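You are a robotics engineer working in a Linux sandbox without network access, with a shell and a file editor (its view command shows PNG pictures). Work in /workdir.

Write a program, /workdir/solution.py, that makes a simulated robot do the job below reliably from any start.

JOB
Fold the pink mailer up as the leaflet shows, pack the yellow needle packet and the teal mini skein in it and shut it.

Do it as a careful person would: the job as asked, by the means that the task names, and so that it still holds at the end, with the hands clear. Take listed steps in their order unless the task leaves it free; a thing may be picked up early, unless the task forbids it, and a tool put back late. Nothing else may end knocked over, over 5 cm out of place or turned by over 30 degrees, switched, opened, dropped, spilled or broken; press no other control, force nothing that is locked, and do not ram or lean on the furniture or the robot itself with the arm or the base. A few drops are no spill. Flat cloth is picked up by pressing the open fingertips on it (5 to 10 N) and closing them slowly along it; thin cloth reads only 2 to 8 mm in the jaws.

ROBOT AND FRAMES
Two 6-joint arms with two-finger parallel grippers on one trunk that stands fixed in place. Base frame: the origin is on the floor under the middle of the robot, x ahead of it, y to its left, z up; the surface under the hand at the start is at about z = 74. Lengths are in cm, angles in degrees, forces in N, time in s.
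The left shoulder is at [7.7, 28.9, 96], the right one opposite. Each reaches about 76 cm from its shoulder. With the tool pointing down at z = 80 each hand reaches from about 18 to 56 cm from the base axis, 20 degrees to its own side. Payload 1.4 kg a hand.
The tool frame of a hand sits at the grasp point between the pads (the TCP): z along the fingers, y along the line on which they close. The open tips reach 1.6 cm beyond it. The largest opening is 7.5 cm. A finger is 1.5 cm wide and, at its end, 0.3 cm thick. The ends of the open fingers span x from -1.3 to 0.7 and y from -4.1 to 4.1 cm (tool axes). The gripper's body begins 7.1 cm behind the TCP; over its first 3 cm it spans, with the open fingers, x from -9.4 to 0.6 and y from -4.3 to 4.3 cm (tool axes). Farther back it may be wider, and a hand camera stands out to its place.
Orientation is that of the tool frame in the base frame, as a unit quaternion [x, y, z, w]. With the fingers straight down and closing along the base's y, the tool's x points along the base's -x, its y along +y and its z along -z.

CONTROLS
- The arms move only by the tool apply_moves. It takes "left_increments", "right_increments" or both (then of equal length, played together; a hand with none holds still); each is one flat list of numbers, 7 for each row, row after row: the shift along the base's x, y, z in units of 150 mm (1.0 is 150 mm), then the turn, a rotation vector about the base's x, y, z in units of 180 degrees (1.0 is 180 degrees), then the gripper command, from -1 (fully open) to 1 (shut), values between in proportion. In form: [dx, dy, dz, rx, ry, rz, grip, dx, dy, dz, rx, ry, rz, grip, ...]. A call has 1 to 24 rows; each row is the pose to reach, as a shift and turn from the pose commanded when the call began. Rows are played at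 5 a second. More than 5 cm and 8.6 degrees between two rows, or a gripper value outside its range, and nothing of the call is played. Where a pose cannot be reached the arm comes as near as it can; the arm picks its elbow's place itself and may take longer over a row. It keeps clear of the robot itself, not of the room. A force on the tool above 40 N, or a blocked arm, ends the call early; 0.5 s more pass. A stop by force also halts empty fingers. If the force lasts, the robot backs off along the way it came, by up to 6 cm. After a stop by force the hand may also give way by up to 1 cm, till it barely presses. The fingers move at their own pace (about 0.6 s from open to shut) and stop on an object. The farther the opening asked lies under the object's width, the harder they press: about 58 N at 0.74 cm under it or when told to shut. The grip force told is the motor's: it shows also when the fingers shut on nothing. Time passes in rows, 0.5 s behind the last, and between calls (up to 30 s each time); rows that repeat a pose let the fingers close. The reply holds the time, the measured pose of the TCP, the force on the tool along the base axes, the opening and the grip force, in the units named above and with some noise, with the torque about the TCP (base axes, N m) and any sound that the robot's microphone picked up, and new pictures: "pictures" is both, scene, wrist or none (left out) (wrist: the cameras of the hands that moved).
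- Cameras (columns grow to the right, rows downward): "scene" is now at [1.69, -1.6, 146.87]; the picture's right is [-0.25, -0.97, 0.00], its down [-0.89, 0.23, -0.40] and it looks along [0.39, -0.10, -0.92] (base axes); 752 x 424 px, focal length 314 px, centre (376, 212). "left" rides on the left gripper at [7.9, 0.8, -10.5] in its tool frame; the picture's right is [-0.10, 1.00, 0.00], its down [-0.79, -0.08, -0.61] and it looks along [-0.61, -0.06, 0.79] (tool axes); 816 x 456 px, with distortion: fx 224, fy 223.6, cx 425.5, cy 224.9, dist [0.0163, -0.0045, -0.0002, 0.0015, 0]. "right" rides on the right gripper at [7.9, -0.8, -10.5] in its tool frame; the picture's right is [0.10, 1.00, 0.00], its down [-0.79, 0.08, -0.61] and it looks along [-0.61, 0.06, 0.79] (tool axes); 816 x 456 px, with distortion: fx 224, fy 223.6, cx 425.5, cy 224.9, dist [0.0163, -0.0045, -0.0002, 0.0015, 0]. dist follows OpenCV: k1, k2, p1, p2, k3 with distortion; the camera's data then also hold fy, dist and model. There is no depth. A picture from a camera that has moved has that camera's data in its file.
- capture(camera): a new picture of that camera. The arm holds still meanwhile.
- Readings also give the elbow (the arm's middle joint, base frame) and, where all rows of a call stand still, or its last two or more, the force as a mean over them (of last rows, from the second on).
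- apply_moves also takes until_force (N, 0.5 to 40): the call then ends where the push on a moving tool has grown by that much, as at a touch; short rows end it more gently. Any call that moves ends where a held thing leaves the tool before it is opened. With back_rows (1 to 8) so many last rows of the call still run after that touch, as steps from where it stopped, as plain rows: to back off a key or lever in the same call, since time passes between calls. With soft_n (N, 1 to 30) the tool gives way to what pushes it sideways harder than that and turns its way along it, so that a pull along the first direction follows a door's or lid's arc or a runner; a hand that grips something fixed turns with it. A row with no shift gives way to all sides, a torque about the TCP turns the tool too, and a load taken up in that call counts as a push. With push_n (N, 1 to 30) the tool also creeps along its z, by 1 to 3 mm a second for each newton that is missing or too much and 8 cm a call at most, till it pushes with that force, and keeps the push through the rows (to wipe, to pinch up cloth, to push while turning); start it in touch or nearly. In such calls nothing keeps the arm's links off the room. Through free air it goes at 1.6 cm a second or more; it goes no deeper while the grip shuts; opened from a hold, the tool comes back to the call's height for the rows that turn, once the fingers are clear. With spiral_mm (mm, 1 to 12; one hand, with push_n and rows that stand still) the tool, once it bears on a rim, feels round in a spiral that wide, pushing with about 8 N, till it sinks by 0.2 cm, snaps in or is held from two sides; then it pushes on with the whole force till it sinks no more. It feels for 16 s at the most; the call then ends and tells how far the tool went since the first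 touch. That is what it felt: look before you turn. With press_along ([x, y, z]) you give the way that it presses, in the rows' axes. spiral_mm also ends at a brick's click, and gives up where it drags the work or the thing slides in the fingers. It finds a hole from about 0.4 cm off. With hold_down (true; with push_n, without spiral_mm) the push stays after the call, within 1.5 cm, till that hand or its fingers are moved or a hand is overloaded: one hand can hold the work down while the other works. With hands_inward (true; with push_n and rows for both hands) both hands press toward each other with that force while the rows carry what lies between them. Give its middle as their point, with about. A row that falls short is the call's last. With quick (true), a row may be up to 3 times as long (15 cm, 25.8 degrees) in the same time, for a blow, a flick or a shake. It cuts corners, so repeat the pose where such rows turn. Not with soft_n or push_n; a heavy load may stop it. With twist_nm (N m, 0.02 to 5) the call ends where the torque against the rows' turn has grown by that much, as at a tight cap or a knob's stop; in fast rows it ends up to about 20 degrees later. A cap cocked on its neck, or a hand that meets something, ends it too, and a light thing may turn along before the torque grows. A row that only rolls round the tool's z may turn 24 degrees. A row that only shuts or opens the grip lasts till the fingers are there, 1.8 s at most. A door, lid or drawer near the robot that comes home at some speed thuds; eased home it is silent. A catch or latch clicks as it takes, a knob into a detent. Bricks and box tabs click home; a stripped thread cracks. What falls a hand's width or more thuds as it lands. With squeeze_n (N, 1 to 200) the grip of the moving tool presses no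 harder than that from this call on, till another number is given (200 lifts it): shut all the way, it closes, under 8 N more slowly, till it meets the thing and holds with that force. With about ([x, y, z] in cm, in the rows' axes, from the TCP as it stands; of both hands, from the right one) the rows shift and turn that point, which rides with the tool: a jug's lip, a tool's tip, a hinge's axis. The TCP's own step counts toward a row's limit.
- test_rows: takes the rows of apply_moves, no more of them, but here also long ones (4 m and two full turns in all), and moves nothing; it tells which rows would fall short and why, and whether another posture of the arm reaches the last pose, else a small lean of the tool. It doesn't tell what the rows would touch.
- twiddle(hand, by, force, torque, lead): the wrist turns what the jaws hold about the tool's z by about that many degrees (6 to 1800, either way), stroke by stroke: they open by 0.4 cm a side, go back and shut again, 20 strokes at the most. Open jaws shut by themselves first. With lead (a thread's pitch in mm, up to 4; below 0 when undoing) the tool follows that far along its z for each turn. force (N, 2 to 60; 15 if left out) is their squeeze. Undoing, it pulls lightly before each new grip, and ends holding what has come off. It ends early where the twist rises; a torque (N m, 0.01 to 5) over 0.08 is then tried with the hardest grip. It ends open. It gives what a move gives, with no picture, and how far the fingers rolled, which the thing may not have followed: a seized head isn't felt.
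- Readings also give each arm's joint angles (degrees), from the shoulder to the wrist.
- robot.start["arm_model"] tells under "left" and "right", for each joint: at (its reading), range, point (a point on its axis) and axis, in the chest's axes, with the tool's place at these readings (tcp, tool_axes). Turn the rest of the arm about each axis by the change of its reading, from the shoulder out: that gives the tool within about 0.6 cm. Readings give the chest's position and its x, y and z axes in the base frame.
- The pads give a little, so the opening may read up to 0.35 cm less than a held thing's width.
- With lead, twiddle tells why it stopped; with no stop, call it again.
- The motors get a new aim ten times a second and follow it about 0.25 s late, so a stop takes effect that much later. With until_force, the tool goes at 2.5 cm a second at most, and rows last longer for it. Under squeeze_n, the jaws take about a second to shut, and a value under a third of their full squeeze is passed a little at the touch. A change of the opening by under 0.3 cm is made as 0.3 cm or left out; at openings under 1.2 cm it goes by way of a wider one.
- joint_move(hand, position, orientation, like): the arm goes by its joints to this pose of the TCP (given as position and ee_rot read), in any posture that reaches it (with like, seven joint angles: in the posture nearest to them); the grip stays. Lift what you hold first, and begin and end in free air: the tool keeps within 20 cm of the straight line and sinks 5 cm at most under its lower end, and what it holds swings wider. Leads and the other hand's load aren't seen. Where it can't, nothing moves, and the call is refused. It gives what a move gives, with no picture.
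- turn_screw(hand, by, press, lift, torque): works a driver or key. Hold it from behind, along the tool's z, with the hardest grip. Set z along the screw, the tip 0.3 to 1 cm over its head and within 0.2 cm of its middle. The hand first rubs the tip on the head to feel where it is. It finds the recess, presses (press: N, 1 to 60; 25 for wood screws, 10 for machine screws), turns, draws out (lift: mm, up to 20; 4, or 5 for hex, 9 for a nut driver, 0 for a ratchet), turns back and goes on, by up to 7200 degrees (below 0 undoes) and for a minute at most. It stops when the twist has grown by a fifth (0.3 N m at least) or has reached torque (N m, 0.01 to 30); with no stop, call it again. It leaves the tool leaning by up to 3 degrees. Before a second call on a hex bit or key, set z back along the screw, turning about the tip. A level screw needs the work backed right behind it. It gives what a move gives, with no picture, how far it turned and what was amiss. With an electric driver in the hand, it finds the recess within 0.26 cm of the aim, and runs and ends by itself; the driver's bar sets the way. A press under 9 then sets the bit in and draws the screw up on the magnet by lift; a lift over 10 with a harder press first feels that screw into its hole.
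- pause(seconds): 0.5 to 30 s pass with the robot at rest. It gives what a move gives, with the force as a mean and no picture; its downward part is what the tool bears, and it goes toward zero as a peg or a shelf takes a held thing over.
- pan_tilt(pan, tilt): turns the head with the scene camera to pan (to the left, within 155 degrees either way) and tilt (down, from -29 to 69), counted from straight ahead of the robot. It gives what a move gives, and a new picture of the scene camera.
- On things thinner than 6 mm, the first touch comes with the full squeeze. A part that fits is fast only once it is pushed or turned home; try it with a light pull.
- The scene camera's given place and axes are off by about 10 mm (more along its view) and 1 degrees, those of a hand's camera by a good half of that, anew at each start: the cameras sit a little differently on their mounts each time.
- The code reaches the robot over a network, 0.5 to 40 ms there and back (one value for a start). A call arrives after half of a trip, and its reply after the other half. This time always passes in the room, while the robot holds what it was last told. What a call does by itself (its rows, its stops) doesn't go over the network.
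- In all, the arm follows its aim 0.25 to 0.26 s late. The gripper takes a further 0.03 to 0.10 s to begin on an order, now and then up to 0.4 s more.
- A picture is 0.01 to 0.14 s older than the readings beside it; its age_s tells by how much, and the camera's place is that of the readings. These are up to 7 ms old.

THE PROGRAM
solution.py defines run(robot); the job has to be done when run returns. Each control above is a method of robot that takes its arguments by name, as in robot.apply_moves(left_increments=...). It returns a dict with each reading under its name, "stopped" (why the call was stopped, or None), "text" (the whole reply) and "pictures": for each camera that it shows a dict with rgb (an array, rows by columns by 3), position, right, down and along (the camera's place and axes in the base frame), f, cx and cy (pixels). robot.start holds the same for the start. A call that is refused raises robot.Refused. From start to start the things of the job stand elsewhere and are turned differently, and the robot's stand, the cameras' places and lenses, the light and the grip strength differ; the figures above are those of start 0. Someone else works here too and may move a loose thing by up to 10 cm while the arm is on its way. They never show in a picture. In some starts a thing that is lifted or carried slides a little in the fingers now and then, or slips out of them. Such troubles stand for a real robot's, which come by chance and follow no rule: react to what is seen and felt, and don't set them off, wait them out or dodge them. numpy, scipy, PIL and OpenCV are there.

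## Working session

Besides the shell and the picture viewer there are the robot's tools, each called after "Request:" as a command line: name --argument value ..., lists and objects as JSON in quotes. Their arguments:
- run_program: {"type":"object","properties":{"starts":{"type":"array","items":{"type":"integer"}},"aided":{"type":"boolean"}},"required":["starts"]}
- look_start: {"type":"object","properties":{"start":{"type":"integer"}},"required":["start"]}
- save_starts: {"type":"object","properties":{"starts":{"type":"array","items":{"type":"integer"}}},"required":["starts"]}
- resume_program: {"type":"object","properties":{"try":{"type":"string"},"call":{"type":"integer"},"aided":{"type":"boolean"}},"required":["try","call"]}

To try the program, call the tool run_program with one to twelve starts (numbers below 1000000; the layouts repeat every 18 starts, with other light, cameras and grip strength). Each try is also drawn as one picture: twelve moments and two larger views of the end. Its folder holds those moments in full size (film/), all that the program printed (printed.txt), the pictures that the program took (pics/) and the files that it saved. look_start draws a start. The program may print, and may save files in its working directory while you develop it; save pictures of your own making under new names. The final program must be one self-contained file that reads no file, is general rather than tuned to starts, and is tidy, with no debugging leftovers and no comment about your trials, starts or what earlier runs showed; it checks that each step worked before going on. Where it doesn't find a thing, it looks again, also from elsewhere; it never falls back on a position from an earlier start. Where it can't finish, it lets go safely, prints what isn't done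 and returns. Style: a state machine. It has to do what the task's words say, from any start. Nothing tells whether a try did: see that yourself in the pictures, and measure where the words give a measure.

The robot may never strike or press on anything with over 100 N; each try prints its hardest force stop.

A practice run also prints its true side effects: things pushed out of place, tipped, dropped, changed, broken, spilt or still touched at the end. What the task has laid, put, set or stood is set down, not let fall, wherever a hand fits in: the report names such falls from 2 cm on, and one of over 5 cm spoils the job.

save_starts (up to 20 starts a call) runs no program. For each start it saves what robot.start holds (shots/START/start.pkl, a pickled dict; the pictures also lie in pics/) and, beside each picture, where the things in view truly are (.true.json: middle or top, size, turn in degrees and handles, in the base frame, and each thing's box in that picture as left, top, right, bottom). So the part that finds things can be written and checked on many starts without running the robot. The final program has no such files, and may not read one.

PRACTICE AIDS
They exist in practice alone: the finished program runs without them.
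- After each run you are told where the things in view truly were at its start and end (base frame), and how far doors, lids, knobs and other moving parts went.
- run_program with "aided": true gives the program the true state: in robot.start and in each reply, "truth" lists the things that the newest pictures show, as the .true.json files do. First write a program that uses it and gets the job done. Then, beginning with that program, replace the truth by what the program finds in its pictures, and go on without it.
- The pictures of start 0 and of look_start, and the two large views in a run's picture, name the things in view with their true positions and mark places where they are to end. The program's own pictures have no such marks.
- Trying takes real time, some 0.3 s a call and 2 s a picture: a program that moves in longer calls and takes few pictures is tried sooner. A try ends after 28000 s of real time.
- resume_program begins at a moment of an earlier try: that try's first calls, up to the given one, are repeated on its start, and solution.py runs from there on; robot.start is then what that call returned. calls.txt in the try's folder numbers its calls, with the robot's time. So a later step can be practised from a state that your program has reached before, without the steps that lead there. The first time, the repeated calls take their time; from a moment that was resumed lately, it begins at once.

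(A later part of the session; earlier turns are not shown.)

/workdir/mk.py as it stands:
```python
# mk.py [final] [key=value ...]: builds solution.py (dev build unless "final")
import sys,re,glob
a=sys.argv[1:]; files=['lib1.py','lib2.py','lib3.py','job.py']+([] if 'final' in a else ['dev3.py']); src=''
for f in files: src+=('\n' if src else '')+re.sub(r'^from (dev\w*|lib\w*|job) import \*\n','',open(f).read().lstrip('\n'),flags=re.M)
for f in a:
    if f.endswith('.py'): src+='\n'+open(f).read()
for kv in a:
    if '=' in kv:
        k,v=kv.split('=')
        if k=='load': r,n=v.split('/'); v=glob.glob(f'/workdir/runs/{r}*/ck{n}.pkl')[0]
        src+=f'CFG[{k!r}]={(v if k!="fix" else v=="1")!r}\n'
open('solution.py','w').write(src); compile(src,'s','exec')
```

Request:
resume_program --try "146_start105" --call 302 --aided true

```text
start 105: the program ran to its end; ended at 873 s after 93 calls; force stops 0; side effects: none; picture: runs/148_start105/film.png
truly, at the start (base frame, cm): pink mailer middle [46.5, -0.2, 74.1], turned -119.0 degrees; yellow needle packet middle [37.9, -28.8, 74.8], turned -152.0 degrees; pink mailer inside top [46.8, -0.4, 74.3], turned -119.0 degrees; teal mini skein middle [57.7, 27.2, 75.7], turned -41.0 degrees; pink mailer right front ear middle [33.0, -6.0, 74.1], turned to -0.0 degrees (shut 90.0, open 0.0); pink mailer right wall top middle [38.7, -14.2, 74.1], turned to 0.0 degrees (shut 90.0, open 0.0); pink mailer right inner wall middle [37.0, -17.2, 74.1], turned to 0.0 degrees (shut 90.0, open 0.0); pink mailer right outer wall middle [40.4, -11.1, 74.1], turned to -0.0 degrees (shut 90.0, open 0.0); pink mailer front wall middle [38.6, 4.2, 74.1], turned to 0.0 degrees (shut 90.0, open 0.0); pink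 mailer right back ear middle [48.6, -14.7, 74.1], turned to 0.0 degrees (shut 90.0, open 0.0); pink mailer back wall middle [54.4, -4.7, 74.1], turned to -0.0 degrees (shut 90.0, open 0.0); pink mailer left front ear middle [44.4, 14.3, 74.1], turned to -0.0 degrees (shut 90.0, open 0.0); pink mailer left outer wall middle [52.6, 10.7, 74.1], turned to -0.0 degrees (shut 90.0, open 0.0); pink mailer right lid wing middle [57.1, -18.2, 74.1], turned to 0.0 degrees (shut 90.0, open 0.0); pink mailer left wall top middle [54.3, 13.7, 74.1], turned to 0.0 degrees (shut 90.0, open 0.0)
truly, at the end (base frame, cm): pink mailer middle [43.5, 0.4, 74.1], turned -90.0 degrees; yellow needle packet middle [37.9, -37.1, 74.8], turned 179.0 degrees; pink mailer inside top [43.9, 0.4, 74.3], turned -90.0 degrees; teal mini skein middle [36.8, 38.6, 75.7], turned 7.0 degrees; pink mailer right lid wing middle [48.8, -10.0, 86.3], turned to 17.1 degrees (shut 90.0, open 0.0); pink mailer right wall top middle [43.5, -8.6, 80.4], turned to 90.9 degrees (shut 90.0, open 0.0); pink mailer left wall top middle [43.5, 9.4, 80.4], turned to 90.8 degrees (shut 90.0, open 0.0); pink mailer left lid wing middle [49.6, 10.9, 86.3], turned to 0.0 degrees (shut 90.0, open 0.0); pink mailer right outer wall middle [43.5, -8.9, 77.3], turned to 89.6 degrees (shut 90.0, open 0.0); pink mailer right inner wall middle [43.5, -8.2, 77.3], turned to 88.5 degrees (shut 90.0, open 0.0); pink mailer left outer wall middle [43.6, 9.8, 77.3], turned to 89.6 degrees (shut 90.0, open 0.0); pink mailer left inner wall middle [43.5, 9.0, 77.3], turned to 88.5 degrees (shut 90.0, open 0.0); pink mailer lid middle [49.6, 0.4, 86.2], turned to -0.2 degrees (shut 90.0, open 0.0); pink mailer front wall middle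 [37.6, 0.4, 77.3], turned to 89.4 degrees (shut 90.0, open 0.0); pink mailer tuck flap middle [49.7, 0.4, 94.7], turned to -0.7 degrees (shut 90.0, open 0.0); pink mailer back wall middle [49.4, 0.4, 77.3], turned to 89.4 degrees (shut 90.0, open 0.0)
truly, parts that move: pink mailer right front ear turns from 90 (shut) to 0 (open) degrees: -0 at the start, -9.6 to 144.4 on the way, 89.5 at the end; pink mailer right wall top turns from 90 (shut) to 0 (open) degrees: 0 at the start, -1.2 to 91.8 on the way, 90.9 at the end; pink mailer right inner wall turns from 90 (shut) to 0 (open) degrees: 0 at the start, 0 to 111.8 on the way, 88.5 at the end; pink mailer right outer wall turns from 90 (shut) to 0 (open) degrees: -0 at the start, -0.2 to 91.3 on the way, 89.6 at the end; pink mailer front wall turns from 90 (shut) to 0 (open) degrees: 0 at the start, 0 to 139.5 on the way, 89.4 at the end; pink mailer right back ear turns from 90 (shut) to 0 (open) degrees: 0 at the start, -12.7 to 139.3 on the way, 89.5 at the end; pink mailer back wall turns from 90 (shut) to 0 (open) degrees: -0 at the start, -0.1 to 142 on the way, 89.4 at the end; pink mailer left front ear turns from 90 (shut) to 0 (open) degrees: -0 at the start, -9.6 to 145 on the way, 89.5 at the end
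```

```bash
cd /workdir && python3 mk.py final && mkdir -p old/v149 && cp lib?.py job.py dev3.py solution.py old/v149/; awk 'length>120' solution.py | wc -l; grep -nE "CFG|truth|open\(|pickle" solution.py | head; head -20 solution.py; python3 -m pyflakes solution.py 2>&1 | head -5
```

```text
0
1807:    def reopen(self):
"""Folds the pink mailer, packs the needle packet and the mini skein in it, and shuts it.

A model of the blank is fitted to the pictures; this also calibrates hands and cameras. A state machine (Job) picks
each next step from how the panels stand and where the items lie.
"""
import collections
import copy
import functools
import itertools
import re

import cv2
import numpy as np
from scipy.spatial.transform import Rotation as Rot

# ---------------------------------------------------------------- geometry

TABLE = 74.0
SIGN = {'left': 1, 'right': -1}
OTHER = {'left': 'right', 'right': 'left'}
python3.13: No module named pyflakes
```

Request:
run_program --starts '[109,110,111,112,113,114,115,116,117,118]' --aided false

```text
start 109: the program ran to its end; ended at 1054 s after 499 calls; force stops 0; side effects: none; picture: runs/149_start109/film.png
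truly, at the start (base frame, cm): pink mailer middle [26.3, -0.5, 74.1], turned -117.0 degrees; yellow needle packet middle [25.5, -37.2, 74.8], turned 64.0 degrees; pink mailer inside top [26.7, -0.7, 74.3], turned -117.0 degrees; teal mini skein middle [29.9, 27.1, 75.7], turned -49.0 degrees; pink mailer left outer wall middle [32.0, 10.6, 74.1], turned to -0.0 degrees (shut 90.0, open 0.0); pink mailer right lid wing middle [37.6, -18.1, 74.1], turned to 0.0 degrees (shut 90.0, open 0.0); pink mailer left wall top middle [33.6, 13.7, 74.1], turned to 0.0 degrees (shut 90.0, open 0.0); pink mailer left inner wall middle [35.2, 16.8, 74.1], turned to 0.0 degrees (shut 90.0, open 0.0); pink mailer right back ear middle [29.0, -14.9, 74.1], turned to 0.0 degrees (shut 90.0, open 0.0); pink mailer left front ear middle [23.7, 13.9, 74.1], turned to -0.0 degrees (shut 90.0, open 0.0); pink mailer left back ear middle [39.6, 5.8, 74.1], turned to 0.0 degrees (shut 90.0, open 0.0); pink mailer lid middle [42.3, -8.7, 74.1], turned to -0.0 degrees (shut 90.0, open 0.0); pink mailer back wall middle [34.4, -4.6, 74.1], turned to -0.0 degrees (shut 90.0, open 0.0); pink mailer front wall middle [18.3, 3.6, 74.1], turned to 0.0 degrees (shut 90.0, open 0.0); pink mailer tuck flap middle [49.9, -12.5, 74.1], turned to -0.0 degrees (shut 90.0, open 0.0); pink mailer right outer wall middle [20.6, -11.6, 74.1], turned to -0.0 degrees (shut 90.0, open 0.0)
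truly, at the end (base frame, cm): pink mailer right wall top middle [36.2, -8.9, 80.5], turned to 89.7 degrees (shut 90.0, open 0.0); pink mailer left wall top middle [36.8, 9.1, 80.5], turned to 90.1 degrees (shut 90.0, open 0.0); pink mailer right outer wall middle [36.1, -9.2, 77.3], turned to 89.6 degrees (shut 90.0, open 0.0); pink mailer left outer wall middle [36.8, 9.4, 77.3], turned to 89.6 degrees (shut 90.0, open 0.0); pink mailer right inner wall middle [36.2, -8.5, 77.4], turned to 89.6 degrees (shut 90.0, open 0.0); pink mailer right lid wing middle [36.3, -7.9, 77.9], turned to 93.9 degrees (shut 90.0, open 0.0); pink mailer left inner wall middle [36.8, 8.7, 77.4], turned to 89.3 degrees (shut 90.0, open 0.0); pink mailer left lid wing middle [36.9, 8.2, 77.9], turned to 93.3 degrees (shut 90.0, open 0.0); pink mailer lid middle [36.6, 0.1, 80.2], turned to 91.5 degrees (shut 90.0, open 0.0); pink mailer front wall middle [30.6, 0.3, 77.3], turned to 89.4 degrees (shut 90.0, open 0.0); pink mailer tuck flap middle [30.9, 0.3, 77.2], turned to 88.1 degrees (shut 90.0, open 0.0); pink mailer back wall middle [42.3, -0.1, 77.3], turned to 90.9 degrees (shut 90.0, open 0.0); mailer leaflet middle [71.4, 7.7, 87.3], turned -86.0 degrees
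truly, parts that move: pink mailer left outer wall turns from 90 (shut) to 0 (open) degrees: -0 at the start, -0.2 to 90.4 on the way, 89.6 at the end; pink mailer right lid wing turns from 90 (shut) to 0 (open) degrees: 0 at the start, 0 to 157.2 on the way, 93.9 at the end; pink mailer left wall top turns from 90 (shut) to 0 (open) degrees: 0 at the start, -1.1 to 98.3 on the way, 90.1 at the end; pink mailer left inner wall turns from 90 (shut) to 0 (open) degrees: 0 at the start, -0.1 to 109.2 on the way, 89.3 at the end; pink mailer right back ear turns from 90 (shut) to 0 (open) degrees: 0 at the start, -10.6 to 140.9 on the way, 89.5 at the end; pink mailer left front ear turns from 90 (shut) to 0 (open) degrees: -0 at the start, -10.3 to 144.4 on the way, 89.5 at the end; pink mailer left back ear turns from 90 (shut) to 0 (open) degrees: 0 at the start, -1 to 138.5 on the way, 89.5 at the end; pink mailer lid turns from 90 (shut) to 0 (open) degrees: -0 at the start, -27.9 to 91.5 on the way, 91.5 at the end
Done: the mailer is folded, packed and shut.

start 110: the program ran to its end; ended at 1086 s after 526 calls; force stops 0; side effects: none; picture: runs/149_start110/film.png
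truly, at the start (base frame, cm): pink mailer middle [41.0, -11.4, 74.1], turned 11.0 degrees; yellow needle packet middle [42.4, -32.3, 74.8], turned 80.0 degrees; pink mailer inside top [40.9, -11.0, 74.3], turned 11.0 degrees; teal mini skein middle [51.5, 20.5, 75.7], turned -47.0 degrees; pink mailer left front ear middle [31.3, -22.4, 74.1], turned to -0.0 degrees (shut 90.0, open 0.0); pink mailer left outer wall middle [28.7, -13.8, 74.1], turned to -0.0 degrees (shut 90.0, open 0.0); pink mailer front wall middle [42.7, -20.3, 74.1], turned to 0.0 degrees (shut 90.0, open 0.0); pink mailer left wall top middle [25.3, -14.5, 74.1], turned to 0.0 degrees (shut 90.0, open 0.0); pink mailer left inner wall middle [21.9, -15.1, 74.1], turned to 0.0 degrees (shut 90.0, open 0.0); pink mailer left back ear middle [27.8, -4.9, 74.1], turned to 0.0 degrees (shut 90.0, open 0.0); pink mailer tuck flap middle [35.9, 14.6, 74.1], turned to -0.0 degrees (shut 90.0, open 0.0); pink mailer back wall middle [39.2, -2.5, 74.1], turned to -0.0 degrees (shut 90.0, open 0.0); pink mailer right front ear middle [54.1, -17.9, 74.1], turned to -0.0 degrees (shut 90.0, open 0.0); pink mailer right outer wall middle [53.2, -9.0, 74.1], turned to -0.0 degrees (shut 90.0, open 0.0); pink mailer left lid wing middle [27.1, 4.2, 74.1], turned to 0.0 degrees (shut 90.0, open 0.0); pink mailer right wall top middle [56.6, -8.3, 74.1], turned to 0.0 degrees (shut 90.0, open 0.0)
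truly, at the end (base frame, cm): pink mailer right wall top middle [37.3, -8.4, 80.5], turned to 89.2 degrees (shut 90.0, open 0.0); pink mailer left wall top middle [37.4, 9.7, 80.5], turned to 90.2 degrees (shut 90.0, open 0.0); pink mailer right outer wall middle [37.3, -8.7, 77.3], turned to 89.6 degrees (shut 90.0, open 0.0); pink mailer left outer wall middle [37.4, 10.0, 77.3], turned to 89.6 degrees (shut 90.0, open 0.0); pink mailer right inner wall middle [37.3, -8.0, 77.4], turned to 90.2 degrees (shut 90.0, open 0.0); pink mailer right lid wing middle [37.4, -7.4, 77.9], turned to 93.8 degrees (shut 90.0, open 0.0); pink mailer left inner wall middle [37.4, 9.3, 77.3], turned to 89.1 degrees (shut 90.0, open 0.0); pink mailer left lid wing middle [37.5, 8.7, 77.9], turned to 92.1 degrees (shut 90.0, open 0.0); pink mailer lid middle [37.4, 0.6, 80.2], turned to 91.5 degrees (shut 90.0, open 0.0); pink mailer front wall middle [31.4, 0.7, 77.3], turned to 89.4 degrees (shut 90.0, open 0.0); pink mailer tuck flap middle [31.7, 0.7, 77.2], turned to 88.1 degrees (shut 90.0, open 0.0); pink mailer back wall middle [43.2, 0.6, 77.3], turned to 90.8 degrees (shut 90.0, open 0.0)
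truly, parts that move: pink mailer left front ear turns from 90 (shut) to 0 (open) degrees: -0 at the start, -10.5 to 139 on the way, 89.5 at the end; pink mailer left outer wall turns from 90 (shut) to 0 (open) degrees: -0 at the start, -0.3 to 89.9 on the way, 89.6 at the end; pink mailer front wall turns from 90 (shut) to 0 (open) degrees: 0 at the start, 0 to 139.9 on the way, 89.4 at the end; pink mailer left wall top turns from 90 (shut) to 0 (open) degrees: 0 at the start, -1.4 to 98.2 on the way, 90.2 at the end; pink mailer left inner wall turns from 90 (shut) to 0 (open) degrees: 0 at the start, 0 to 108.9 on the way, 89.1 at the end; pink mailer left back ear turns from 90 (shut) to 0 (open) degrees: 0 at the start, -1.1 to 138.7 on the way, 89.5 at the end; pink mailer tuck flap turns from 90 (shut) to 0 (open) degrees: -0 at the start, -4.6 to 115.4 on the way, 88.1 at the end; pink mailer back wall turns from 90 (shut) to 0 (open) degrees: -0 at the start, -0.1 to 141.6 on the way, 90.8 at the end
Done: the mailer is folded, packed and shut.

start 111: the program ran to its end; ended at 1025 s after 486 calls; force stops 0; side effects: none; picture: runs/149_start111/film.png
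truly, at the start (base frame, cm): pink mailer middle [33.8, 5.9, 74.1], turned -65.0 degrees; yellow needle packet middle [36.6, -28.6, 74.8], turned 156.0 degrees; pink mailer inside top [34.2, 6.1, 74.3], turned -65.0 degrees; teal mini skein middle [24.3, 29.6, 75.7], turned 22.0 degrees; pink mailer right front ear middle [30.7, -8.4, 74.1], turned to -0.0 degrees (shut 90.0, open 0.0); pink mailer right outer wall middle [39.1, -5.4, 74.1], turned to -0.0 degrees (shut 90.0, open 0.0); pink mailer right wall top middle [40.6, -8.6, 74.1], turned to 0.0 degrees (shut 90.0, open 0.0); pink mailer left back ear middle [36.9, 20.2, 74.1], turned to 0.0 degrees (shut 90.0, open 0.0); pink mailer right inner wall middle [42.0, -11.7, 74.1], turned to 0.0 degrees (shut 90.0, open 0.0); pink mailer left outer wall middle [28.5, 17.2, 74.1], turned to -0.0 degrees (shut 90.0, open 0.0); pink mailer left wall top middle [27.0, 20.4, 74.1], turned to 0.0 degrees (shut 90.0, open 0.0); pink mailer front wall middle [25.6, 2.1, 74.1], turned to 0.0 degrees (shut 90.0, open 0.0); pink mailer left inner wall middle [25.5, 23.5, 74.1], turned to 0.0 degrees (shut 90.0, open 0.0); pink mailer left lid wing middle [45.6, 23.1, 74.1], turned to 0.0 degrees (shut 90.0, open 0.0); pink mailer back wall middle [42.0, 9.7, 74.1], turned to -0.0 degrees (shut 90.0, open 0.0); pink mailer right back ear middle [46.8, -0.8, 74.1], turned to 0.0 degrees (shut 90.0, open 0.0)
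truly, at the end (base frame, cm): pink mailer left wall top middle [37.2, 9.3, 80.4], turned to 90.5 degrees (shut 90.0, open 0.0); pink mailer right wall top middle [37.8, -8.7, 80.5], turned to 89.5 degrees (shut 90.0, open 0.0); pink mailer left outer wall middle [37.2, 9.6, 77.3], turned to 89.6 degrees (shut 90.0, open 0.0); pink mailer right outer wall middle [37.8, -9.1, 77.3], turned to 89.6 degrees (shut 90.0, open 0.0); pink mailer left inner wall middle [37.2, 8.9, 77.3], turned to 88.9 degrees (shut 90.0, open 0.0); pink mailer left lid wing middle [37.3, 8.3, 77.9], turned to 93.7 degrees (shut 90.0, open 0.0); pink mailer right inner wall middle [37.8, -8.4, 77.4], turned to 89.8 degrees (shut 90.0, open 0.0); pink mailer right lid wing middle [37.9, -7.7, 77.9], turned to 94.6 degrees (shut 90.0, open 0.0); pink mailer lid middle [37.6, 0.3, 80.2], turned to 91.5 degrees (shut 90.0, open 0.0); pink mailer front wall middle [31.6, 0.1, 77.3], turned to 89.3 degrees (shut 90.0, open 0.0); pink mailer tuck flap middle [31.9, 0.1, 77.2], turned to 88.1 degrees (shut 90.0, open 0.0); pink mailer back wall middle [43.4, 0.5, 77.3], turned to 90.8 degrees (shut 90.0, open 0.0)
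truly, parts that move: pink mailer right front ear turns from 90 (shut) to 0 (open) degrees: -0 at the start, -5.9 to 145.7 on the way, 89.5 at the end; pink mailer right outer wall turns from 90 (shut) to 0 (open) degrees: -0 at the start, -0.2 to 91 on the way, 89.6 at the end; pink mailer right wall top turns from 90 (shut) to 0 (open) degrees: 0 at the start, -1.4 to 91.2 on the way, 89.5 at the end; pink mailer left back ear turns from 90 (shut) to 0 (open) degrees: 0 at the start, -1 to 138 on the way, 89.5 at the end; pink mailer right inner wall turns from 90 (shut) to 0 (open) degrees: 0 at the start, 0 to 112.1 on the way, 89.8 at the end; pink mailer left outer wall turns from 90 (shut) to 0 (open) degrees: -0 at the start, -0.2 to 90.4 on the way, 89.6 at the end; pink mailer left wall top turns from 90 (shut) to 0 (open) degrees: 0 at the start, -1.3 to 98.9 on the way, 90.5 at the end; pink mailer front wall turns from 90 (shut) to 0 (open) degrees: 0 at the start, 0 to 137.7 on the way, 89.3 at the end
Done: the mailer is folded, packed and shut.

start 112: the program ran to its end; ended at 1046 s after 490 calls; force stops 0; side effects: none; picture: runs/149_start112/film.png
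truly, at the start (base frame, cm): pink mailer middle [29.6, 8.3, 74.1], turned -76.0 degrees; yellow needle packet middle [27.3, -31.0, 74.8], turned -89.0 degrees; pink mailer inside top [30.0, 8.4, 74.3], turned -76.0 degrees; teal mini skein middle [34.8, 32.9, 75.7], turned 11.0 degrees; pink mailer left back ear middle [35.5, 21.7, 74.1], turned to 0.0 degrees (shut 90.0, open 0.0); pink mailer left lid wing middle [44.6, 22.8, 74.1], turned to 0.0 degrees (shut 90.0, open 0.0); pink mailer left outer wall middle [26.7, 20.5, 74.1], turned to -0.0 degrees (shut 90.0, open 0.0); pink mailer left wall top middle [25.8, 23.9, 74.1], turned to 0.0 degrees (shut 90.0, open 0.0); pink mailer right front ear middle [23.7, -5.0, 74.1], turned to -0.0 degrees (shut 90.0, open 0.0); pink mailer left inner wall middle [25.0, 27.2, 74.1], turned to 0.0 degrees (shut 90.0, open 0.0); pink mailer right outer wall middle [32.6, -3.8, 74.1], turned to -0.0 degrees (shut 90.0, open 0.0); pink mailer back wall middle [38.4, 10.5, 74.1], turned to -0.0 degrees (shut 90.0, open 0.0); pink mailer right wall top middle [33.4, -7.2, 74.1], turned to 0.0 degrees (shut 90.0, open 0.0); pink mailer right inner wall middle [34.2, -10.5, 74.1], turned to 0.0 degrees (shut 90.0, open 0.0); pink mailer lid middle [47.1, 12.6, 74.1], turned to -0.0 degrees (shut 90.0, open 0.0); pink mailer front wall middle [20.8, 6.2, 74.1], turned to 0.0 degrees (shut 90.0, open 0.0)
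truly, at the end (base frame, cm): pink mailer right wall top middle [36.9, -9.2, 80.5], turned to 89.0 degrees (shut 90.0, open 0.0); pink mailer left wall top middle [37.4, 8.9, 80.4], turned to 90.5 degrees (shut 90.0, open 0.0); pink mailer right outer wall middle [36.9, -9.5, 77.3], turned to 89.6 degrees (shut 90.0, open 0.0); pink mailer left outer wall middle [37.4, 9.2, 77.3], turned to 89.6 degrees (shut 90.0, open 0.0); pink mailer right inner wall middle [37.0, -8.8, 77.4], turned to 90.4 degrees (shut 90.0, open 0.0); pink mailer right lid wing middle [37.0, -8.1, 77.9], turned to 95.3 degrees (shut 90.0, open 0.0); pink mailer left inner wall middle [37.4, 8.5, 77.3], turned to 88.9 degrees (shut 90.0, open 0.0); pink mailer left lid wing middle [37.5, 7.9, 77.9], turned to 93.6 degrees (shut 90.0, open 0.0); pink mailer lid middle [37.2, -0.2, 80.2], turned to 91.3 degrees (shut 90.0, open 0.0); pink mailer front wall middle [31.3, 0.0, 77.3], turned to 89.3 degrees (shut 90.0, open 0.0); pink mailer tuck flap middle [31.6, 0.0, 77.2], turned to 88.3 degrees (shut 90.0, open 0.0); pink mailer back wall middle [43.0, -0.3, 77.3], turned to 91.0 degrees (shut 90.0, open 0.0); mailer leaflet middle [71.7, 3.7, 87.3], turned -100.0 degrees
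truly, parts that move: pink mailer left back ear turns from 90 (shut) to 0 (open) degrees: 0 at the start, -1 to 140.3 on the way, 89.5 at the end; pink mailer left lid wing turns from 90 (shut) to 0 (open) degrees: 0 at the start, 0 to 162.4 on the way, 93.6 at the end; pink mailer left outer wall turns from 90 (shut) to 0 (open) degrees: -0 at the start, -0.2 to 90.3 on the way, 89.6 at the end; pink mailer left wall top turns from 90 (shut) to 0 (open) degrees: 0 at the start, -1.2 to 98.5 on the way, 90.5 at the end; pink mailer right front ear turns from 90 (shut) to 0 (open) degrees: -0 at the start, -8.2 to 144.2 on the way, 89.5 at the end; pink mailer left inner wall turns from 90 (shut) to 0 (open) degrees: 0 at the start, -0.1 to 109.4 on the way, 88.9 at the end; pink mailer right outer wall turns from 90 (shut) to 0 (open) degrees: -0 at the start, -0.4 to 91 on the way, 89.6 at the end; pink mailer back wall turns from 90 (shut) to 0 (open) degrees: -0 at the start, -0.1 to 141.7 on the way, 91 at the end
Done: the mailer is folded, packed and shut.

start 113: the program ran to its end; ended at 1021 s after 484 calls; force stops 0; side effects: none; picture: runs/149_start113/film.png
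truly, at the start (base frame, cm): pink mailer middle [42.8, 6.5, 74.1], turned -79.0 degrees; yellow needle packet middle [42.2, -33.4, 74.8], turned -81.0 degrees; pink mailer inside top [43.2, 6.5, 74.3], turned -79.0 degrees; teal mini skein middle [39.0, 33.6, 75.7], turned -26.0 degrees; pink mailer left front ear middle [31.9, 16.2, 74.1], turned to -0.0 degrees (shut 90.0, open 0.0); pink mailer left wall top middle [39.8, 22.2, 74.1], turned to 0.0 degrees (shut 90.0, open 0.0); pink mailer left inner wall middle [39.2, 25.5, 74.1], turned to 0.0 degrees (shut 90.0, open 0.0); pink mailer right front ear middle [36.2, -6.6, 74.1], turned to -0.0 degrees (shut 90.0, open 0.0); pink mailer left outer wall middle [40.5, 18.8, 74.1], turned to -0.0 degrees (shut 90.0, open 0.0); pink mailer right wall top middle [45.8, -9.2, 74.1], turned to 0.0 degrees (shut 90.0, open 0.0); pink mailer right inner wall middle [46.5, -12.6, 74.1], turned to 0.0 degrees (shut 90.0, open 0.0); pink mailer right outer wall middle [45.2, -5.8, 74.1], turned to -0.0 degrees (shut 90.0, open 0.0); pink mailer left back ear middle [49.4, 19.6, 74.1], turned to 0.0 degrees (shut 90.0, open 0.0); pink mailer front wall middle [34.0, 4.8, 74.1], turned to 0.0 degrees (shut 90.0, open 0.0); pink mailer back wall middle [51.7, 8.2, 74.1], turned to -0.0 degrees (shut 90.0, open 0.0); pink mailer right back ear middle [53.8, -3.3, 74.1], turned to 0.0 degrees (shut 90.0, open 0.0)
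truly, at the end (base frame, cm): pink mailer right wall top middle [37.7, -10.1, 80.5], turned to 89.7 degrees (shut 90.0, open 0.0); pink mailer left wall top middle [37.7, 8.0, 80.4], turned to 90.8 degrees (shut 90.0, open 0.0); pink mailer right outer wall middle [37.7, -10.4, 77.3], turned to 89.6 degrees (shut 90.0, open 0.0); pink mailer right inner wall middle [37.7, -9.7, 77.4], turned to 89.7 degrees (shut 90.0, open 0.0); pink mailer right lid wing middle [37.8, -9.1, 77.9], turned to 95.1 degrees (shut 90.0, open 0.0); pink mailer left outer wall middle [37.7, 8.3, 77.3], turned to 89.6 degrees (shut 90.0, open 0.0); pink mailer left inner wall middle [37.7, 7.6, 77.3], turned to 88.6 degrees (shut 90.0, open 0.0); pink mailer left lid wing middle [37.8, 7.0, 77.9], turned to 92.7 degrees (shut 90.0, open 0.0); pink mailer lid middle [37.8, -1.1, 80.2], turned to 91.5 degrees (shut 90.0, open 0.0); pink mailer front wall middle [31.8, -1.1, 77.3], turned to 89.4 degrees (shut 90.0, open 0.0); pink mailer tuck flap middle [32.1, -1.1, 77.2], turned to 88.1 degrees (shut 90.0, open 0.0); pink mailer back wall middle [43.6, -1.1, 77.3], turned to 90.8 degrees (shut 90.0, open 0.0)
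truly, parts that move: pink mailer left front ear turns from 90 (shut) to 0 (open) degrees: -0 at the start, -11.7 to 141.6 on the way, 89.5 at the end; pink mailer left wall top turns from 90 (shut) to 0 (open) degrees: 0 at the start, -1.1 to 98.7 on the way, 90.8 at the end; pink mailer left inner wall turns from 90 (shut) to 0 (open) degrees: 0 at the start, 0 to 108.7 on the way, 88.6 at the end; pink mailer right front ear turns from 90 (shut) to 0 (open) degrees: -0 at the start, -11.7 to 142.2 on the way, 89.5 at the end; pink mailer left outer wall turns from 90 (shut) to 0 (open) degrees: -0 at the start, -0.3 to 90.4 on the way, 89.6 at the end; pink mailer right wall top turns from 90 (shut) to 0 (open) degrees: 0 at the start, -2.1 to 91.4 on the way, 89.7 at the end; pink mailer right inner wall turns from 90 (shut) to 0 (open) degrees: 0 at the start, 0 to 110.4 on the way, 89.7 at the end; pink mailer right outer wall turns from 90 (shut) to 0 (open) degrees: -0 at the start, -0.6 to 90.9 on the way, 89.6 at the end
Done: the mailer is folded, packed and shut.

start 114: the program ran to its end; ended at 1014 s after 482 calls; force stops 0; side effects: none; picture: runs/149_start114/film.png
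truly, at the start (base frame, cm): pink mailer middle [42.3, -0.2, 74.1], turned -72.0 degrees; yellow needle packet middle [32.3, -41.0, 74.8], turned -42.0 degrees; pink mailer inside top [42.7, -0.1, 74.3], turned -72.0 degrees; teal mini skein middle [47.6, 26.1, 75.7], turned -33.0 degrees; pink mailer right front ear middle [37.4, -14.0, 74.1], turned to -0.0 degrees (shut 90.0, open 0.0); pink mailer right outer wall middle [46.2, -12.1, 74.1], turned to -0.0 degrees (shut 90.0, open 0.0); pink mailer right wall top middle [47.3, -15.4, 74.1], turned to 0.0 degrees (shut 90.0, open 0.0); pink mailer right inner wall middle [48.3, -18.7, 74.1], turned to 0.0 degrees (shut 90.0, open 0.0); pink mailer front wall middle [33.8, -3.0, 74.1], turned to 0.0 degrees (shut 90.0, open 0.0); pink mailer right back ear middle [54.4, -8.5, 74.1], turned to 0.0 degrees (shut 90.0, open 0.0); pink mailer back wall middle [51.0, 2.6, 74.1], turned to -0.0 degrees (shut 90.0, open 0.0); pink mailer left front ear middle [30.3, 8.1, 74.1], turned to -0.0 degrees (shut 90.0, open 0.0); pink mailer left outer wall middle [38.5, 11.7, 74.1], turned to -0.0 degrees (shut 90.0, open 0.0); pink mailer right lid wing middle [62.7, -4.7, 74.1], turned to 0.0 degrees (shut 90.0, open 0.0); pink mailer left inner wall middle [36.4, 18.3, 74.1], turned to 0.0 degrees (shut 90.0, open 0.0); pink mailer left wall top middle [37.4, 15.0, 74.1], turned to 0.0 degrees (shut 90.0, open 0.0)
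truly, at the end (base frame, cm): pink mailer right wall top middle [36.8, -8.8, 80.5], turned to 88.9 degrees (shut 90.0, open 0.0); pink mailer left wall top middle [37.7, 9.2, 80.4], turned to 90.6 degrees (shut 90.0, open 0.0); pink mailer right outer wall middle [36.7, -9.2, 77.3], turned to 89.6 degrees (shut 90.0, open 0.0); pink mailer right inner wall middle [36.8, -8.4, 77.4], turned to 90.4 degrees (shut 90.0, open 0.0); pink mailer left outer wall middle [37.8, 9.5, 77.3], turned to 89.6 degrees (shut 90.0, open 0.0); pink mailer right lid wing middle [36.9, -7.8, 77.9], turned to 94.7 degrees (shut 90.0, open 0.0); pink mailer left inner wall middle [37.7, 8.8, 77.3], turned to 88.7 degrees (shut 90.0, open 0.0); pink mailer left lid wing middle [37.8, 8.2, 77.9], turned to 93.7 degrees (shut 90.0, open 0.0); pink mailer lid middle [37.3, 0.2, 80.2], turned to 91.5 degrees (shut 90.0, open 0.0); pink mailer front wall middle [31.3, 0.5, 77.3], turned to 89.4 degrees (shut 90.0, open 0.0); pink mailer tuck flap middle [31.6, 0.5, 77.2], turned to 88.1 degrees (shut 90.0, open 0.0); pink mailer back wall middle [43.1, -0.1, 77.3], turned to 90.8 degrees (shut 90.0, open 0.0)
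truly, parts that move: pink mailer right front ear turns from 90 (shut) to 0 (open) degrees: -0 at the start, -14.7 to 142.2 on the way, 89.5 at the end; pink mailer right outer wall turns from 90 (shut) to 0 (open) degrees: -0 at the start, -0.2 to 90.4 on the way, 89.6 at the end; pink mailer right wall top turns from 90 (shut) to 0 (open) degrees: 0 at the start, -1 to 90.7 on the way, 88.9 at the end; pink mailer right inner wall turns from 90 (shut) to 0 (open) degrees: 0 at the start, 0 to 112 on the way, 90.4 at the end; pink mailer front wall turns from 90 (shut) to 0 (open) degrees: 0 at the start, 0 to 141.9 on the way, 89.4 at the end; pink mailer right back ear turns from 90 (shut) to 0 (open) degrees: 0 at the start, -12.3 to 138.2 on the way, 89.5 at the end; pink mailer back wall turns from 90 (shut) to 0 (open) degrees: -0 at the start, -0.1 to 141.8 on the way, 90.8 at the end; pink mailer left front ear turns from 90 (shut) to 0 (open) degrees: -0 at the start, -14.7 to 142 on the way, 89.5 at the end
Done: the mailer is folded, packed and shut.

start 115: the program ran to its end; ended at 1256 s after 613 calls; force stops 2, the hardest at 40 N; side effects: none; picture: runs/149_start115/film.png
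truly, at the start (base frame, cm): pink mailer middle [40.5, -11.2, 74.1], turned -17.0 degrees; yellow needle packet middle [40.0, -31.7, 74.8], turned 141.0 degrees; pink mailer inside top [40.6, -10.8, 74.3], turned -17.0 degrees; teal mini skein middle [43.9, 28.1, 75.7], turned 6.0 degrees; pink mailer left lid wing middle [35.5, 9.1, 74.1], turned to 0.0 degrees (shut 90.0, open 0.0); pink mailer tuck flap middle [48.0, 14.2, 74.1], turned to -0.0 degrees (shut 90.0, open 0.0); pink mailer front wall middle [37.9, -19.8, 74.1], turned to 0.0 degrees (shut 90.0, open 0.0); pink mailer right front ear middle [49.1, -23.1, 74.1], turned to -0.0 degrees (shut 90.0, open 0.0); pink mailer left front ear middle [26.8, -16.4, 74.1], turned to -0.0 degrees (shut 90.0, open 0.0)
truly, at the end (base frame, cm): pink mailer right wall top middle [36.7, -8.9, 80.5], turned to 88.0 degrees (shut 90.0, open 0.0); pink mailer left wall top middle [37.3, 9.2, 80.4], turned to 90.7 degrees (shut 90.0, open 0.0); pink mailer right outer wall middle [36.6, -9.2, 77.3], turned to 89.6 degrees (shut 90.0, open 0.0); pink mailer right inner wall middle [36.7, -8.5, 77.4], turned to 91.4 degrees (shut 90.0, open 0.0); pink mailer left outer wall middle [37.3, 9.5, 77.3], turned to 89.6 degrees (shut 90.0, open 0.0); pink mailer right lid wing middle [36.8, -7.9, 77.9], turned to 94.9 degrees (shut 90.0, open 0.0); pink mailer left inner wall middle [37.3, 8.8, 77.3], turned to 88.6 degrees (shut 90.0, open 0.0); pink mailer left lid wing middle [37.4, 8.2, 77.9], turned to 94.0 degrees (shut 90.0, open 0.0); pink mailer lid middle [37.0, 0.1, 80.2], turned to 91.5 degrees (shut 90.0, open 0.0); pink mailer front wall middle [31.0, 0.4, 77.3], turned to 89.4 degrees (shut 90.0, open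 0.0); pink mailer tuck flap middle [31.4, 0.3, 77.2], turned to 88.1 degrees (shut 90.0, open 0.0); pink mailer back wall middle [42.8, -0.1, 77.3], turned to 90.8 degrees (shut 90.0, open 0.0)
truly, parts that move: pink mailer left lid wing turns from 90 (shut) to 0 (open) degrees: 0 at the start, 0 to 159.4 on the way, 94 at the end; pink mailer tuck flap turns from 90 (shut) to 0 (open) degrees: -0 at the start, -3.9 to 117.8 on the way, 88.1 at the end; pink mailer front wall turns from 90 (shut) to 0 (open) degrees: 0 at the start, 0 to 138.9 on the way, 89.4 at the end; pink mailer right front ear turns from 90 (shut) to 0 (open) degrees: -0 at the start, -8.5 to 141.7 on the way, 89.5 at the end; pink mailer left front ear turns from 90 (shut) to 0 (open) degrees: -0 at the start, -8.5 to 140 on the way, 89.5 at the end; pink mailer left outer wall turns from 90 (shut) to 0 (open) degrees: -0 at the start, -0.2 to 90.3 on the way, 89.6 at the end; pink mailer left wall top turns from 90 (shut) to 0 (open) degrees: 0 at the start, -1.4 to 98.2 on the way, 90.7 at the end; pink mailer left inner wall turns from 90 (shut) to 0 (open) degrees: 0 at the start, 0 to 109.2 on the way, 88.6 at the end
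roll_side right was cut short: stopped in row 3 (right hand): the force on the tool passed its limit at 40 N (the readings are from after the stop); the commanded pose is now the measured one
roll_side right was cut short: stopped in row 2 (right hand): the force on the tool passed its limit at 40 N (the readings are from after the stop); the commanded pose is now the measured one
Done: the mailer is folded, packed and shut.

start 116: the program ran to its end; ended at 1051 s after 500 calls; force stops 0; side effects: none; picture: runs/149_start116/film.png
truly, at the start (base frame, cm): pink mailer middle [37.1, -2.2, 74.1], turned -121.0 degrees; yellow needle packet middle [47.2, -37.4, 74.8], turned 99.0 degrees; pink mailer inside top [37.4, -2.5, 74.3], turned -121.0 degrees; teal mini skein middle [35.7, 25.6, 75.7], turned -24.0 degrees; pink mailer right back ear middle [38.6, -16.8, 74.1], turned to 0.0 degrees (shut 90.0, open 0.0); pink mailer right outer wall middle [30.6, -12.9, 74.1], turned to -0.0 degrees (shut 90.0, open 0.0); pink mailer right wall top middle [28.7, -15.9, 74.1], turned to 0.0 degrees (shut 90.0, open 0.0); pink mailer right inner wall middle [27.0, -18.8, 74.1], turned to 0.0 degrees (shut 90.0, open 0.0); pink mailer back wall middle [44.8, -7.0, 74.1], turned to -0.0 degrees (shut 90.0, open 0.0); pink mailer right lid wing middle [47.0, -20.6, 74.1], turned to 0.0 degrees (shut 90.0, open 0.0); pink mailer front wall middle [29.3, 2.4, 74.1], turned to 0.0 degrees (shut 90.0, open 0.0); pink mailer right front ear middle [23.4, -7.5, 74.1], turned to -0.0 degrees (shut 90.0, open 0.0); pink mailer left front ear middle [35.5, 12.3, 74.1], turned to -0.0 degrees (shut 90.0, open 0.0); pink mailer lid middle [52.4, -11.6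, 74.1], turned to -0.0 degrees (shut 90.0, open 0.0); pink mailer left outer wall middle [43.6, 8.4, 74.1], turned to -0.0 degrees (shut 90.0, open 0.0); pink mailer left wall top middle [45.4, 11.4, 74.1], turned to 0.0 degrees (shut 90.0, open 0.0)
truly, at the end (base frame, cm): pink mailer right wall top middle [38.3, -9.1, 80.5], turned to 88.6 degrees (shut 90.0, open 0.0); pink mailer left wall top middle [38.3, 9.0, 80.5], turned to 90.4 degrees (shut 90.0, open 0.0); pink mailer right outer wall middle [38.3, -9.4, 77.3], turned to 89.6 degrees (shut 90.0, open 0.0); pink mailer left outer wall middle [38.3, 9.3, 77.3], turned to 89.6 degrees (shut 90.0, open 0.0); pink mailer right inner wall middle [38.3, -8.7, 77.4], turned to 90.7 degrees (shut 90.0, open 0.0); pink mailer right lid wing middle [38.4, -8.1, 77.9], turned to 93.6 degrees (shut 90.0, open 0.0); pink mailer left lid wing middle [38.3, 8.1, 77.9], turned to 91.8 degrees (shut 90.0, open 0.0); pink mailer left inner wall middle [38.3, 8.6, 77.3], turned to 88.9 degrees (shut 90.0, open 0.0); pink mailer lid middle [38.3, -0.1, 80.2], turned to 91.4 degrees (shut 90.0, open 0.0); pink mailer front wall middle [32.3, -0.1, 77.3], turned to 89.4 degrees (shut 90.0, open 0.0); pink mailer tuck flap middle [32.7, -0.1, 77.2], turned to 88.2 degrees (shut 90.0, open 0.0); pink mailer back wall middle [44.1, 0.0, 77.3], turned to 90.9 degrees (shut 90.0, open 0.0)
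truly, parts that move: pink mailer right back ear turns from 90 (shut) to 0 (open) degrees: 0 at the start, -12.8 to 138.6 on the way, 89.5 at the end; pink mailer right outer wall turns from 90 (shut) to 0 (open) degrees: -0 at the start, -0.2 to 91.7 on the way, 89.6 at the end; pink mailer right wall top turns from 90 (shut) to 0 (open) degrees: 0 at the start, -1.1 to 90.7 on the way, 88.6 at the end; pink mailer right inner wall turns from 90 (shut) to 0 (open) degrees: 0 at the start, 0 to 116.4 on the way, 90.7 at the end; pink mailer back wall turns from 90 (shut) to 0 (open) degrees: -0 at the start, -0.1 to 141.5 on the way, 90.9 at the end; pink mailer right lid wing turns from 90 (shut) to 0 (open) degrees: 0 at the start, 0 to 156.6 on the way, 93.6 at the end; pink mailer front wall turns from 90 (shut) to 0 (open) degrees: 0 at the start, 0 to 136.3 on the way, 89.4 at the end; pink mailer right front ear turns from 90 (shut) to 0 (open) degrees: -0 at the start, -3.4 to 143.6 on the way, 89.5 at the end
Done: the mailer is folded, packed and shut.

start 117: the program ran to its end; ended at 1047 s after 494 calls; force stops 0; side effects: none; picture: runs/149_start117/film.png
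truly, at the start (base frame, cm): pink mailer middle [40.9, 14.4, 74.1], turned -106.0 degrees; yellow needle packet middle [25.2, -20.4, 74.8], turned -150.0 degrees; pink mailer inside top [41.3, 14.3, 74.3], turned -106.0 degrees; teal mini skein middle [53.7, 39.8, 75.7], turned -22.0 degrees; pink mailer right inner wall middle [35.4, -4.2, 74.1], turned to 0.0 degrees (shut 90.0, open 0.0); pink mailer right front ear middle [29.1, 5.8, 74.1], turned to -0.0 degrees (shut 90.0, open 0.0); pink mailer right wall top middle [36.4, -0.9, 74.1], turned to 0.0 degrees (shut 90.0, open 0.0); pink mailer right outer wall middle [37.4, 2.4, 74.1], turned to -0.0 degrees (shut 90.0, open 0.0); pink mailer right back ear middle [46.2, 0.8, 74.1], turned to 0.0 degrees (shut 90.0, open 0.0); pink mailer front wall middle [32.2, 17.0, 74.1], turned to 0.0 degrees (shut 90.0, open 0.0); pink mailer back wall middle [49.6, 11.9, 74.1], turned to -0.0 degrees (shut 90.0, open 0.0); pink mailer right lid wing middle [55.2, -0.8, 74.1], turned to 0.0 degrees (shut 90.0, open 0.0); pink mailer left front ear middle [35.6, 28.1, 74.1], turned to -0.0 degrees (shut 90.0, open 0.0); pink mailer lid middle [58.1, 9.4, 74.1], turned to -0.0 degrees (shut 90.0, open 0.0); pink mailer left outer wall middle [44.4, 26.4, 74.1], turned to -0.0 degrees (shut 90.0, open 0.0); pink mailer left inner wall middle [46.4, 33.0, 74.1], turned to 0.0 degrees (shut 90.0, open 0.0)
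truly, at the end (base frame, cm): pink mailer right wall top middle [36.5, -9.4, 80.5], turned to 88.8 degrees (shut 90.0, open 0.0); pink mailer left wall top middle [36.5, 8.6, 80.4], turned to 91.8 degrees (shut 90.0, open 0.0); pink mailer right outer wall middle [36.5, -9.7, 77.3], turned to 89.6 degrees (shut 90.0, open 0.0); pink mailer left outer wall middle [36.5, 9.0, 77.3], turned to 89.6 degrees (shut 90.0, open 0.0); pink mailer right inner wall middle [36.5, -9.0, 77.4], turned to 90.5 degrees (shut 90.0, open 0.0); pink mailer right lid wing middle [36.6, -8.5, 77.9], turned to 93.5 degrees (shut 90.0, open 0.0); pink mailer left inner wall middle [36.5, 8.2, 77.3], turned to 87.5 degrees (shut 90.0, open 0.0); pink mailer left lid wing middle [36.6, 7.6, 77.9], turned to 94.8 degrees (shut 90.0, open 0.0); pink mailer lid middle [36.6, -0.4, 80.2], turned to 91.5 degrees (shut 90.0, open 0.0); pink mailer front wall middle [30.6, -0.4, 77.3], turned to 89.4 degrees (shut 90.0, open 0.0); pink mailer tuck flap middle [30.9, -0.4, 77.2], turned to 88.1 degrees (shut 90.0, open 0.0); pink mailer back wall middle [42.3, -0.4, 77.3], turned to 90.8 degrees (shut 90.0, open 0.0)
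truly, parts that move: pink mailer right inner wall turns from 90 (shut) to 0 (open) degrees: 0 at the start, -0.1 to 112.4 on the way, 90.5 at the end; pink mailer right front ear turns from 90 (shut) to 0 (open) degrees: -0 at the start, -14 to 143 on the way, 89.5 at the end; pink mailer right wall top turns from 90 (shut) to 0 (open) degrees: 0 at the start, -2.2 to 90.2 on the way, 88.8 at the end; pink mailer right outer wall turns from 90 (shut) to 0 (open) degrees: -0 at the start, -0.4 to 90.3 on the way, 89.6 at the end; pink mailer right back ear turns from 90 (shut) to 0 (open) degrees: 0 at the start, -9.5 to 139.5 on the way, 89.5 at the end; pink mailer front wall turns from 90 (shut) to 0 (open) degrees: 0 at the start, 0 to 141.6 on the way, 89.4 at the end; pink mailer back wall turns from 90 (shut) to 0 (open) degrees: -0 at the start, -0.1 to 141.4 on the way, 90.8 at the end; pink mailer right lid wing turns from 90 (shut) to 0 (open) degrees: 0 at the start, 0 to 161.8 on the way, 93.5 at the end
Done: the mailer is folded, packed and shut.

start 118: the program ran to its end; ended at 1053 s after 502 calls; force stops 0; side effects: none; picture: runs/149_start118/film.png
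truly, at the start (base frame, cm): pink mailer middle [44.5, 8.6, 74.1], turned -55.0 degrees; yellow needle packet middle [67.4, -16.7, 74.8], turned 169.0 degrees; pink mailer inside top [44.9, 8.8, 74.3], turned -55.0 degrees; teal mini skein middle [62.2, 34.1, 75.7], turned -27.0 degrees; pink mailer left inner wall middle [33.3, 24.4, 74.1], turned to 0.0 degrees (shut 90.0, open 0.0); pink mailer left wall top middle [35.3, 21.6, 74.1], turned to 0.0 degrees (shut 90.0, open 0.0); pink mailer left back ear middle [45.0, 23.2, 74.1], turned to 0.0 degrees (shut 90.0, open 0.0); pink mailer left lid wing middle [53.1, 27.6, 74.1], turned to 0.0 degrees (shut 90.0, open 0.0); pink mailer left outer wall middle [37.3, 18.8, 74.1], turned to -0.0 degrees (shut 90.0, open 0.0)
truly, at the end (base frame, cm): pink mailer right wall top middle [38.1, -8.0, 80.5], turned to 89.5 degrees (shut 90.0, open 0.0); pink mailer left wall top middle [37.9, 10.0, 80.4], turned to 90.7 degrees (shut 90.0, open 0.0); pink mailer right outer wall middle [38.1, -8.3, 77.3], turned to 89.6 degrees (shut 90.0, open 0.0); pink mailer left outer wall middle [37.9, 10.4, 77.3], turned to 89.6 degrees (shut 90.0, open 0.0); pink mailer right inner wall middle [38.1, -7.6, 77.4], turned to 89.9 degrees (shut 90.0, open 0.0); pink mailer right lid wing middle [38.2, -7.0, 77.9], turned to 94.9 degrees (shut 90.0, open 0.0); pink mailer left inner wall middle [37.9, 9.6, 77.3], turned to 88.7 degrees (shut 90.0, open 0.0); pink mailer left lid wing middle [38.0, 9.1, 77.9], turned to 93.2 degrees (shut 90.0, open 0.0); pink mailer lid middle [38.1, 1.0, 80.2], turned to 91.5 degrees (shut 90.0, open 0.0); pink mailer front wall middle [32.1, 0.9, 77.3], turned to 89.4 degrees (shut 90.0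, open 0.0); pink mailer tuck flap middle [32.4, 0.9, 77.2], turned to 88.1 degrees (shut 90.0, open 0.0); pink mailer back wall middle [43.9, 1.1, 77.3], turned to 90.8 degrees (shut 90.0, open 0.0)
truly, parts that move: pink mailer left inner wall turns from 90 (shut) to 0 (open) degrees: 0 at the start, -0.1 to 110.8 on the way, 88.7 at the end; pink mailer left wall top turns from 90 (shut) to 0 (open) degrees: 0 at the start, -0.2 to 98.8 on the way, 90.7 at the end; pink mailer left back ear turns from 90 (shut) to 0 (open) degrees: 0 at the start, -1.1 to 138.8 on the way, 89.5 at the end; pink mailer left lid wing turns from 90 (shut) to 0 (open) degrees: 0 at the start, 0 to 161.8 on the way, 93.2 at the end; pink mailer left outer wall turns from 90 (shut) to 0 (open) degrees: -0 at the start, -0.2 to 90.2 on the way, 89.6 at the end; pink mailer left front ear turns from 90 (shut) to 0 (open) degrees: -0 at the start, -12.2 to 141.9 on the way, 89.5 at the end; pink mailer back wall turns from 90 (shut) to 0 (open) degrees: -0 at the start, -0.1 to 141.5 on the way, 90.8 at the end; pink mailer lid turns from 90 (shut) to 0 (open) degrees: -0 at the start, -25.6 to 91.5 on the way, 91.5 at the end
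Done: the mailer is folded, packed and shut.
```

```bash
cd /workdir && cmp solution.py old/v149/solution.py && echo same && wc solution.py && ls runs | tail -15 && ls runs/149_start109 runs/149_start109/film && ls runs/149_start109/pics | tail -30
```

```text
same
 1847 12071 97020 solution.py
146_start106
146_start107
146_start108
147_start97
148_start105
149_start109
149_start110
149_start111
149_start112
149_start113
149_start114
149_start115
149_start116
149_start117
149_start118
runs/149_start109:
calls.txt
film
film.png
pics
printed.txt
solution.py

runs/149_start109/film:
00_0s.png
01_65s.png
02_107s.png
03_196s.png
04_321s.png
05_520s.png
06_613s.png
07_793s.png
08_884s.png
09_983s.png
10_1017s.png
11_1054s.png
500_right.json
500_right.png
505_scene.json
505_scene.png
514_scene.json
514_scene.png
515_left.json
515_left.png
516_right.json
516_right.png
519_right.json
519_right.png
522_left.json
522_left.png
523_scene.json
523_scene.png
526_left.json
526_left.png
527_scene.json
527_scene.png
531_left.json
531_left.png
532_scene.json
532_scene.png
544_scene.json
544_scene.png
545_left.json
545_left.png
546_right.json
546_right.png
```

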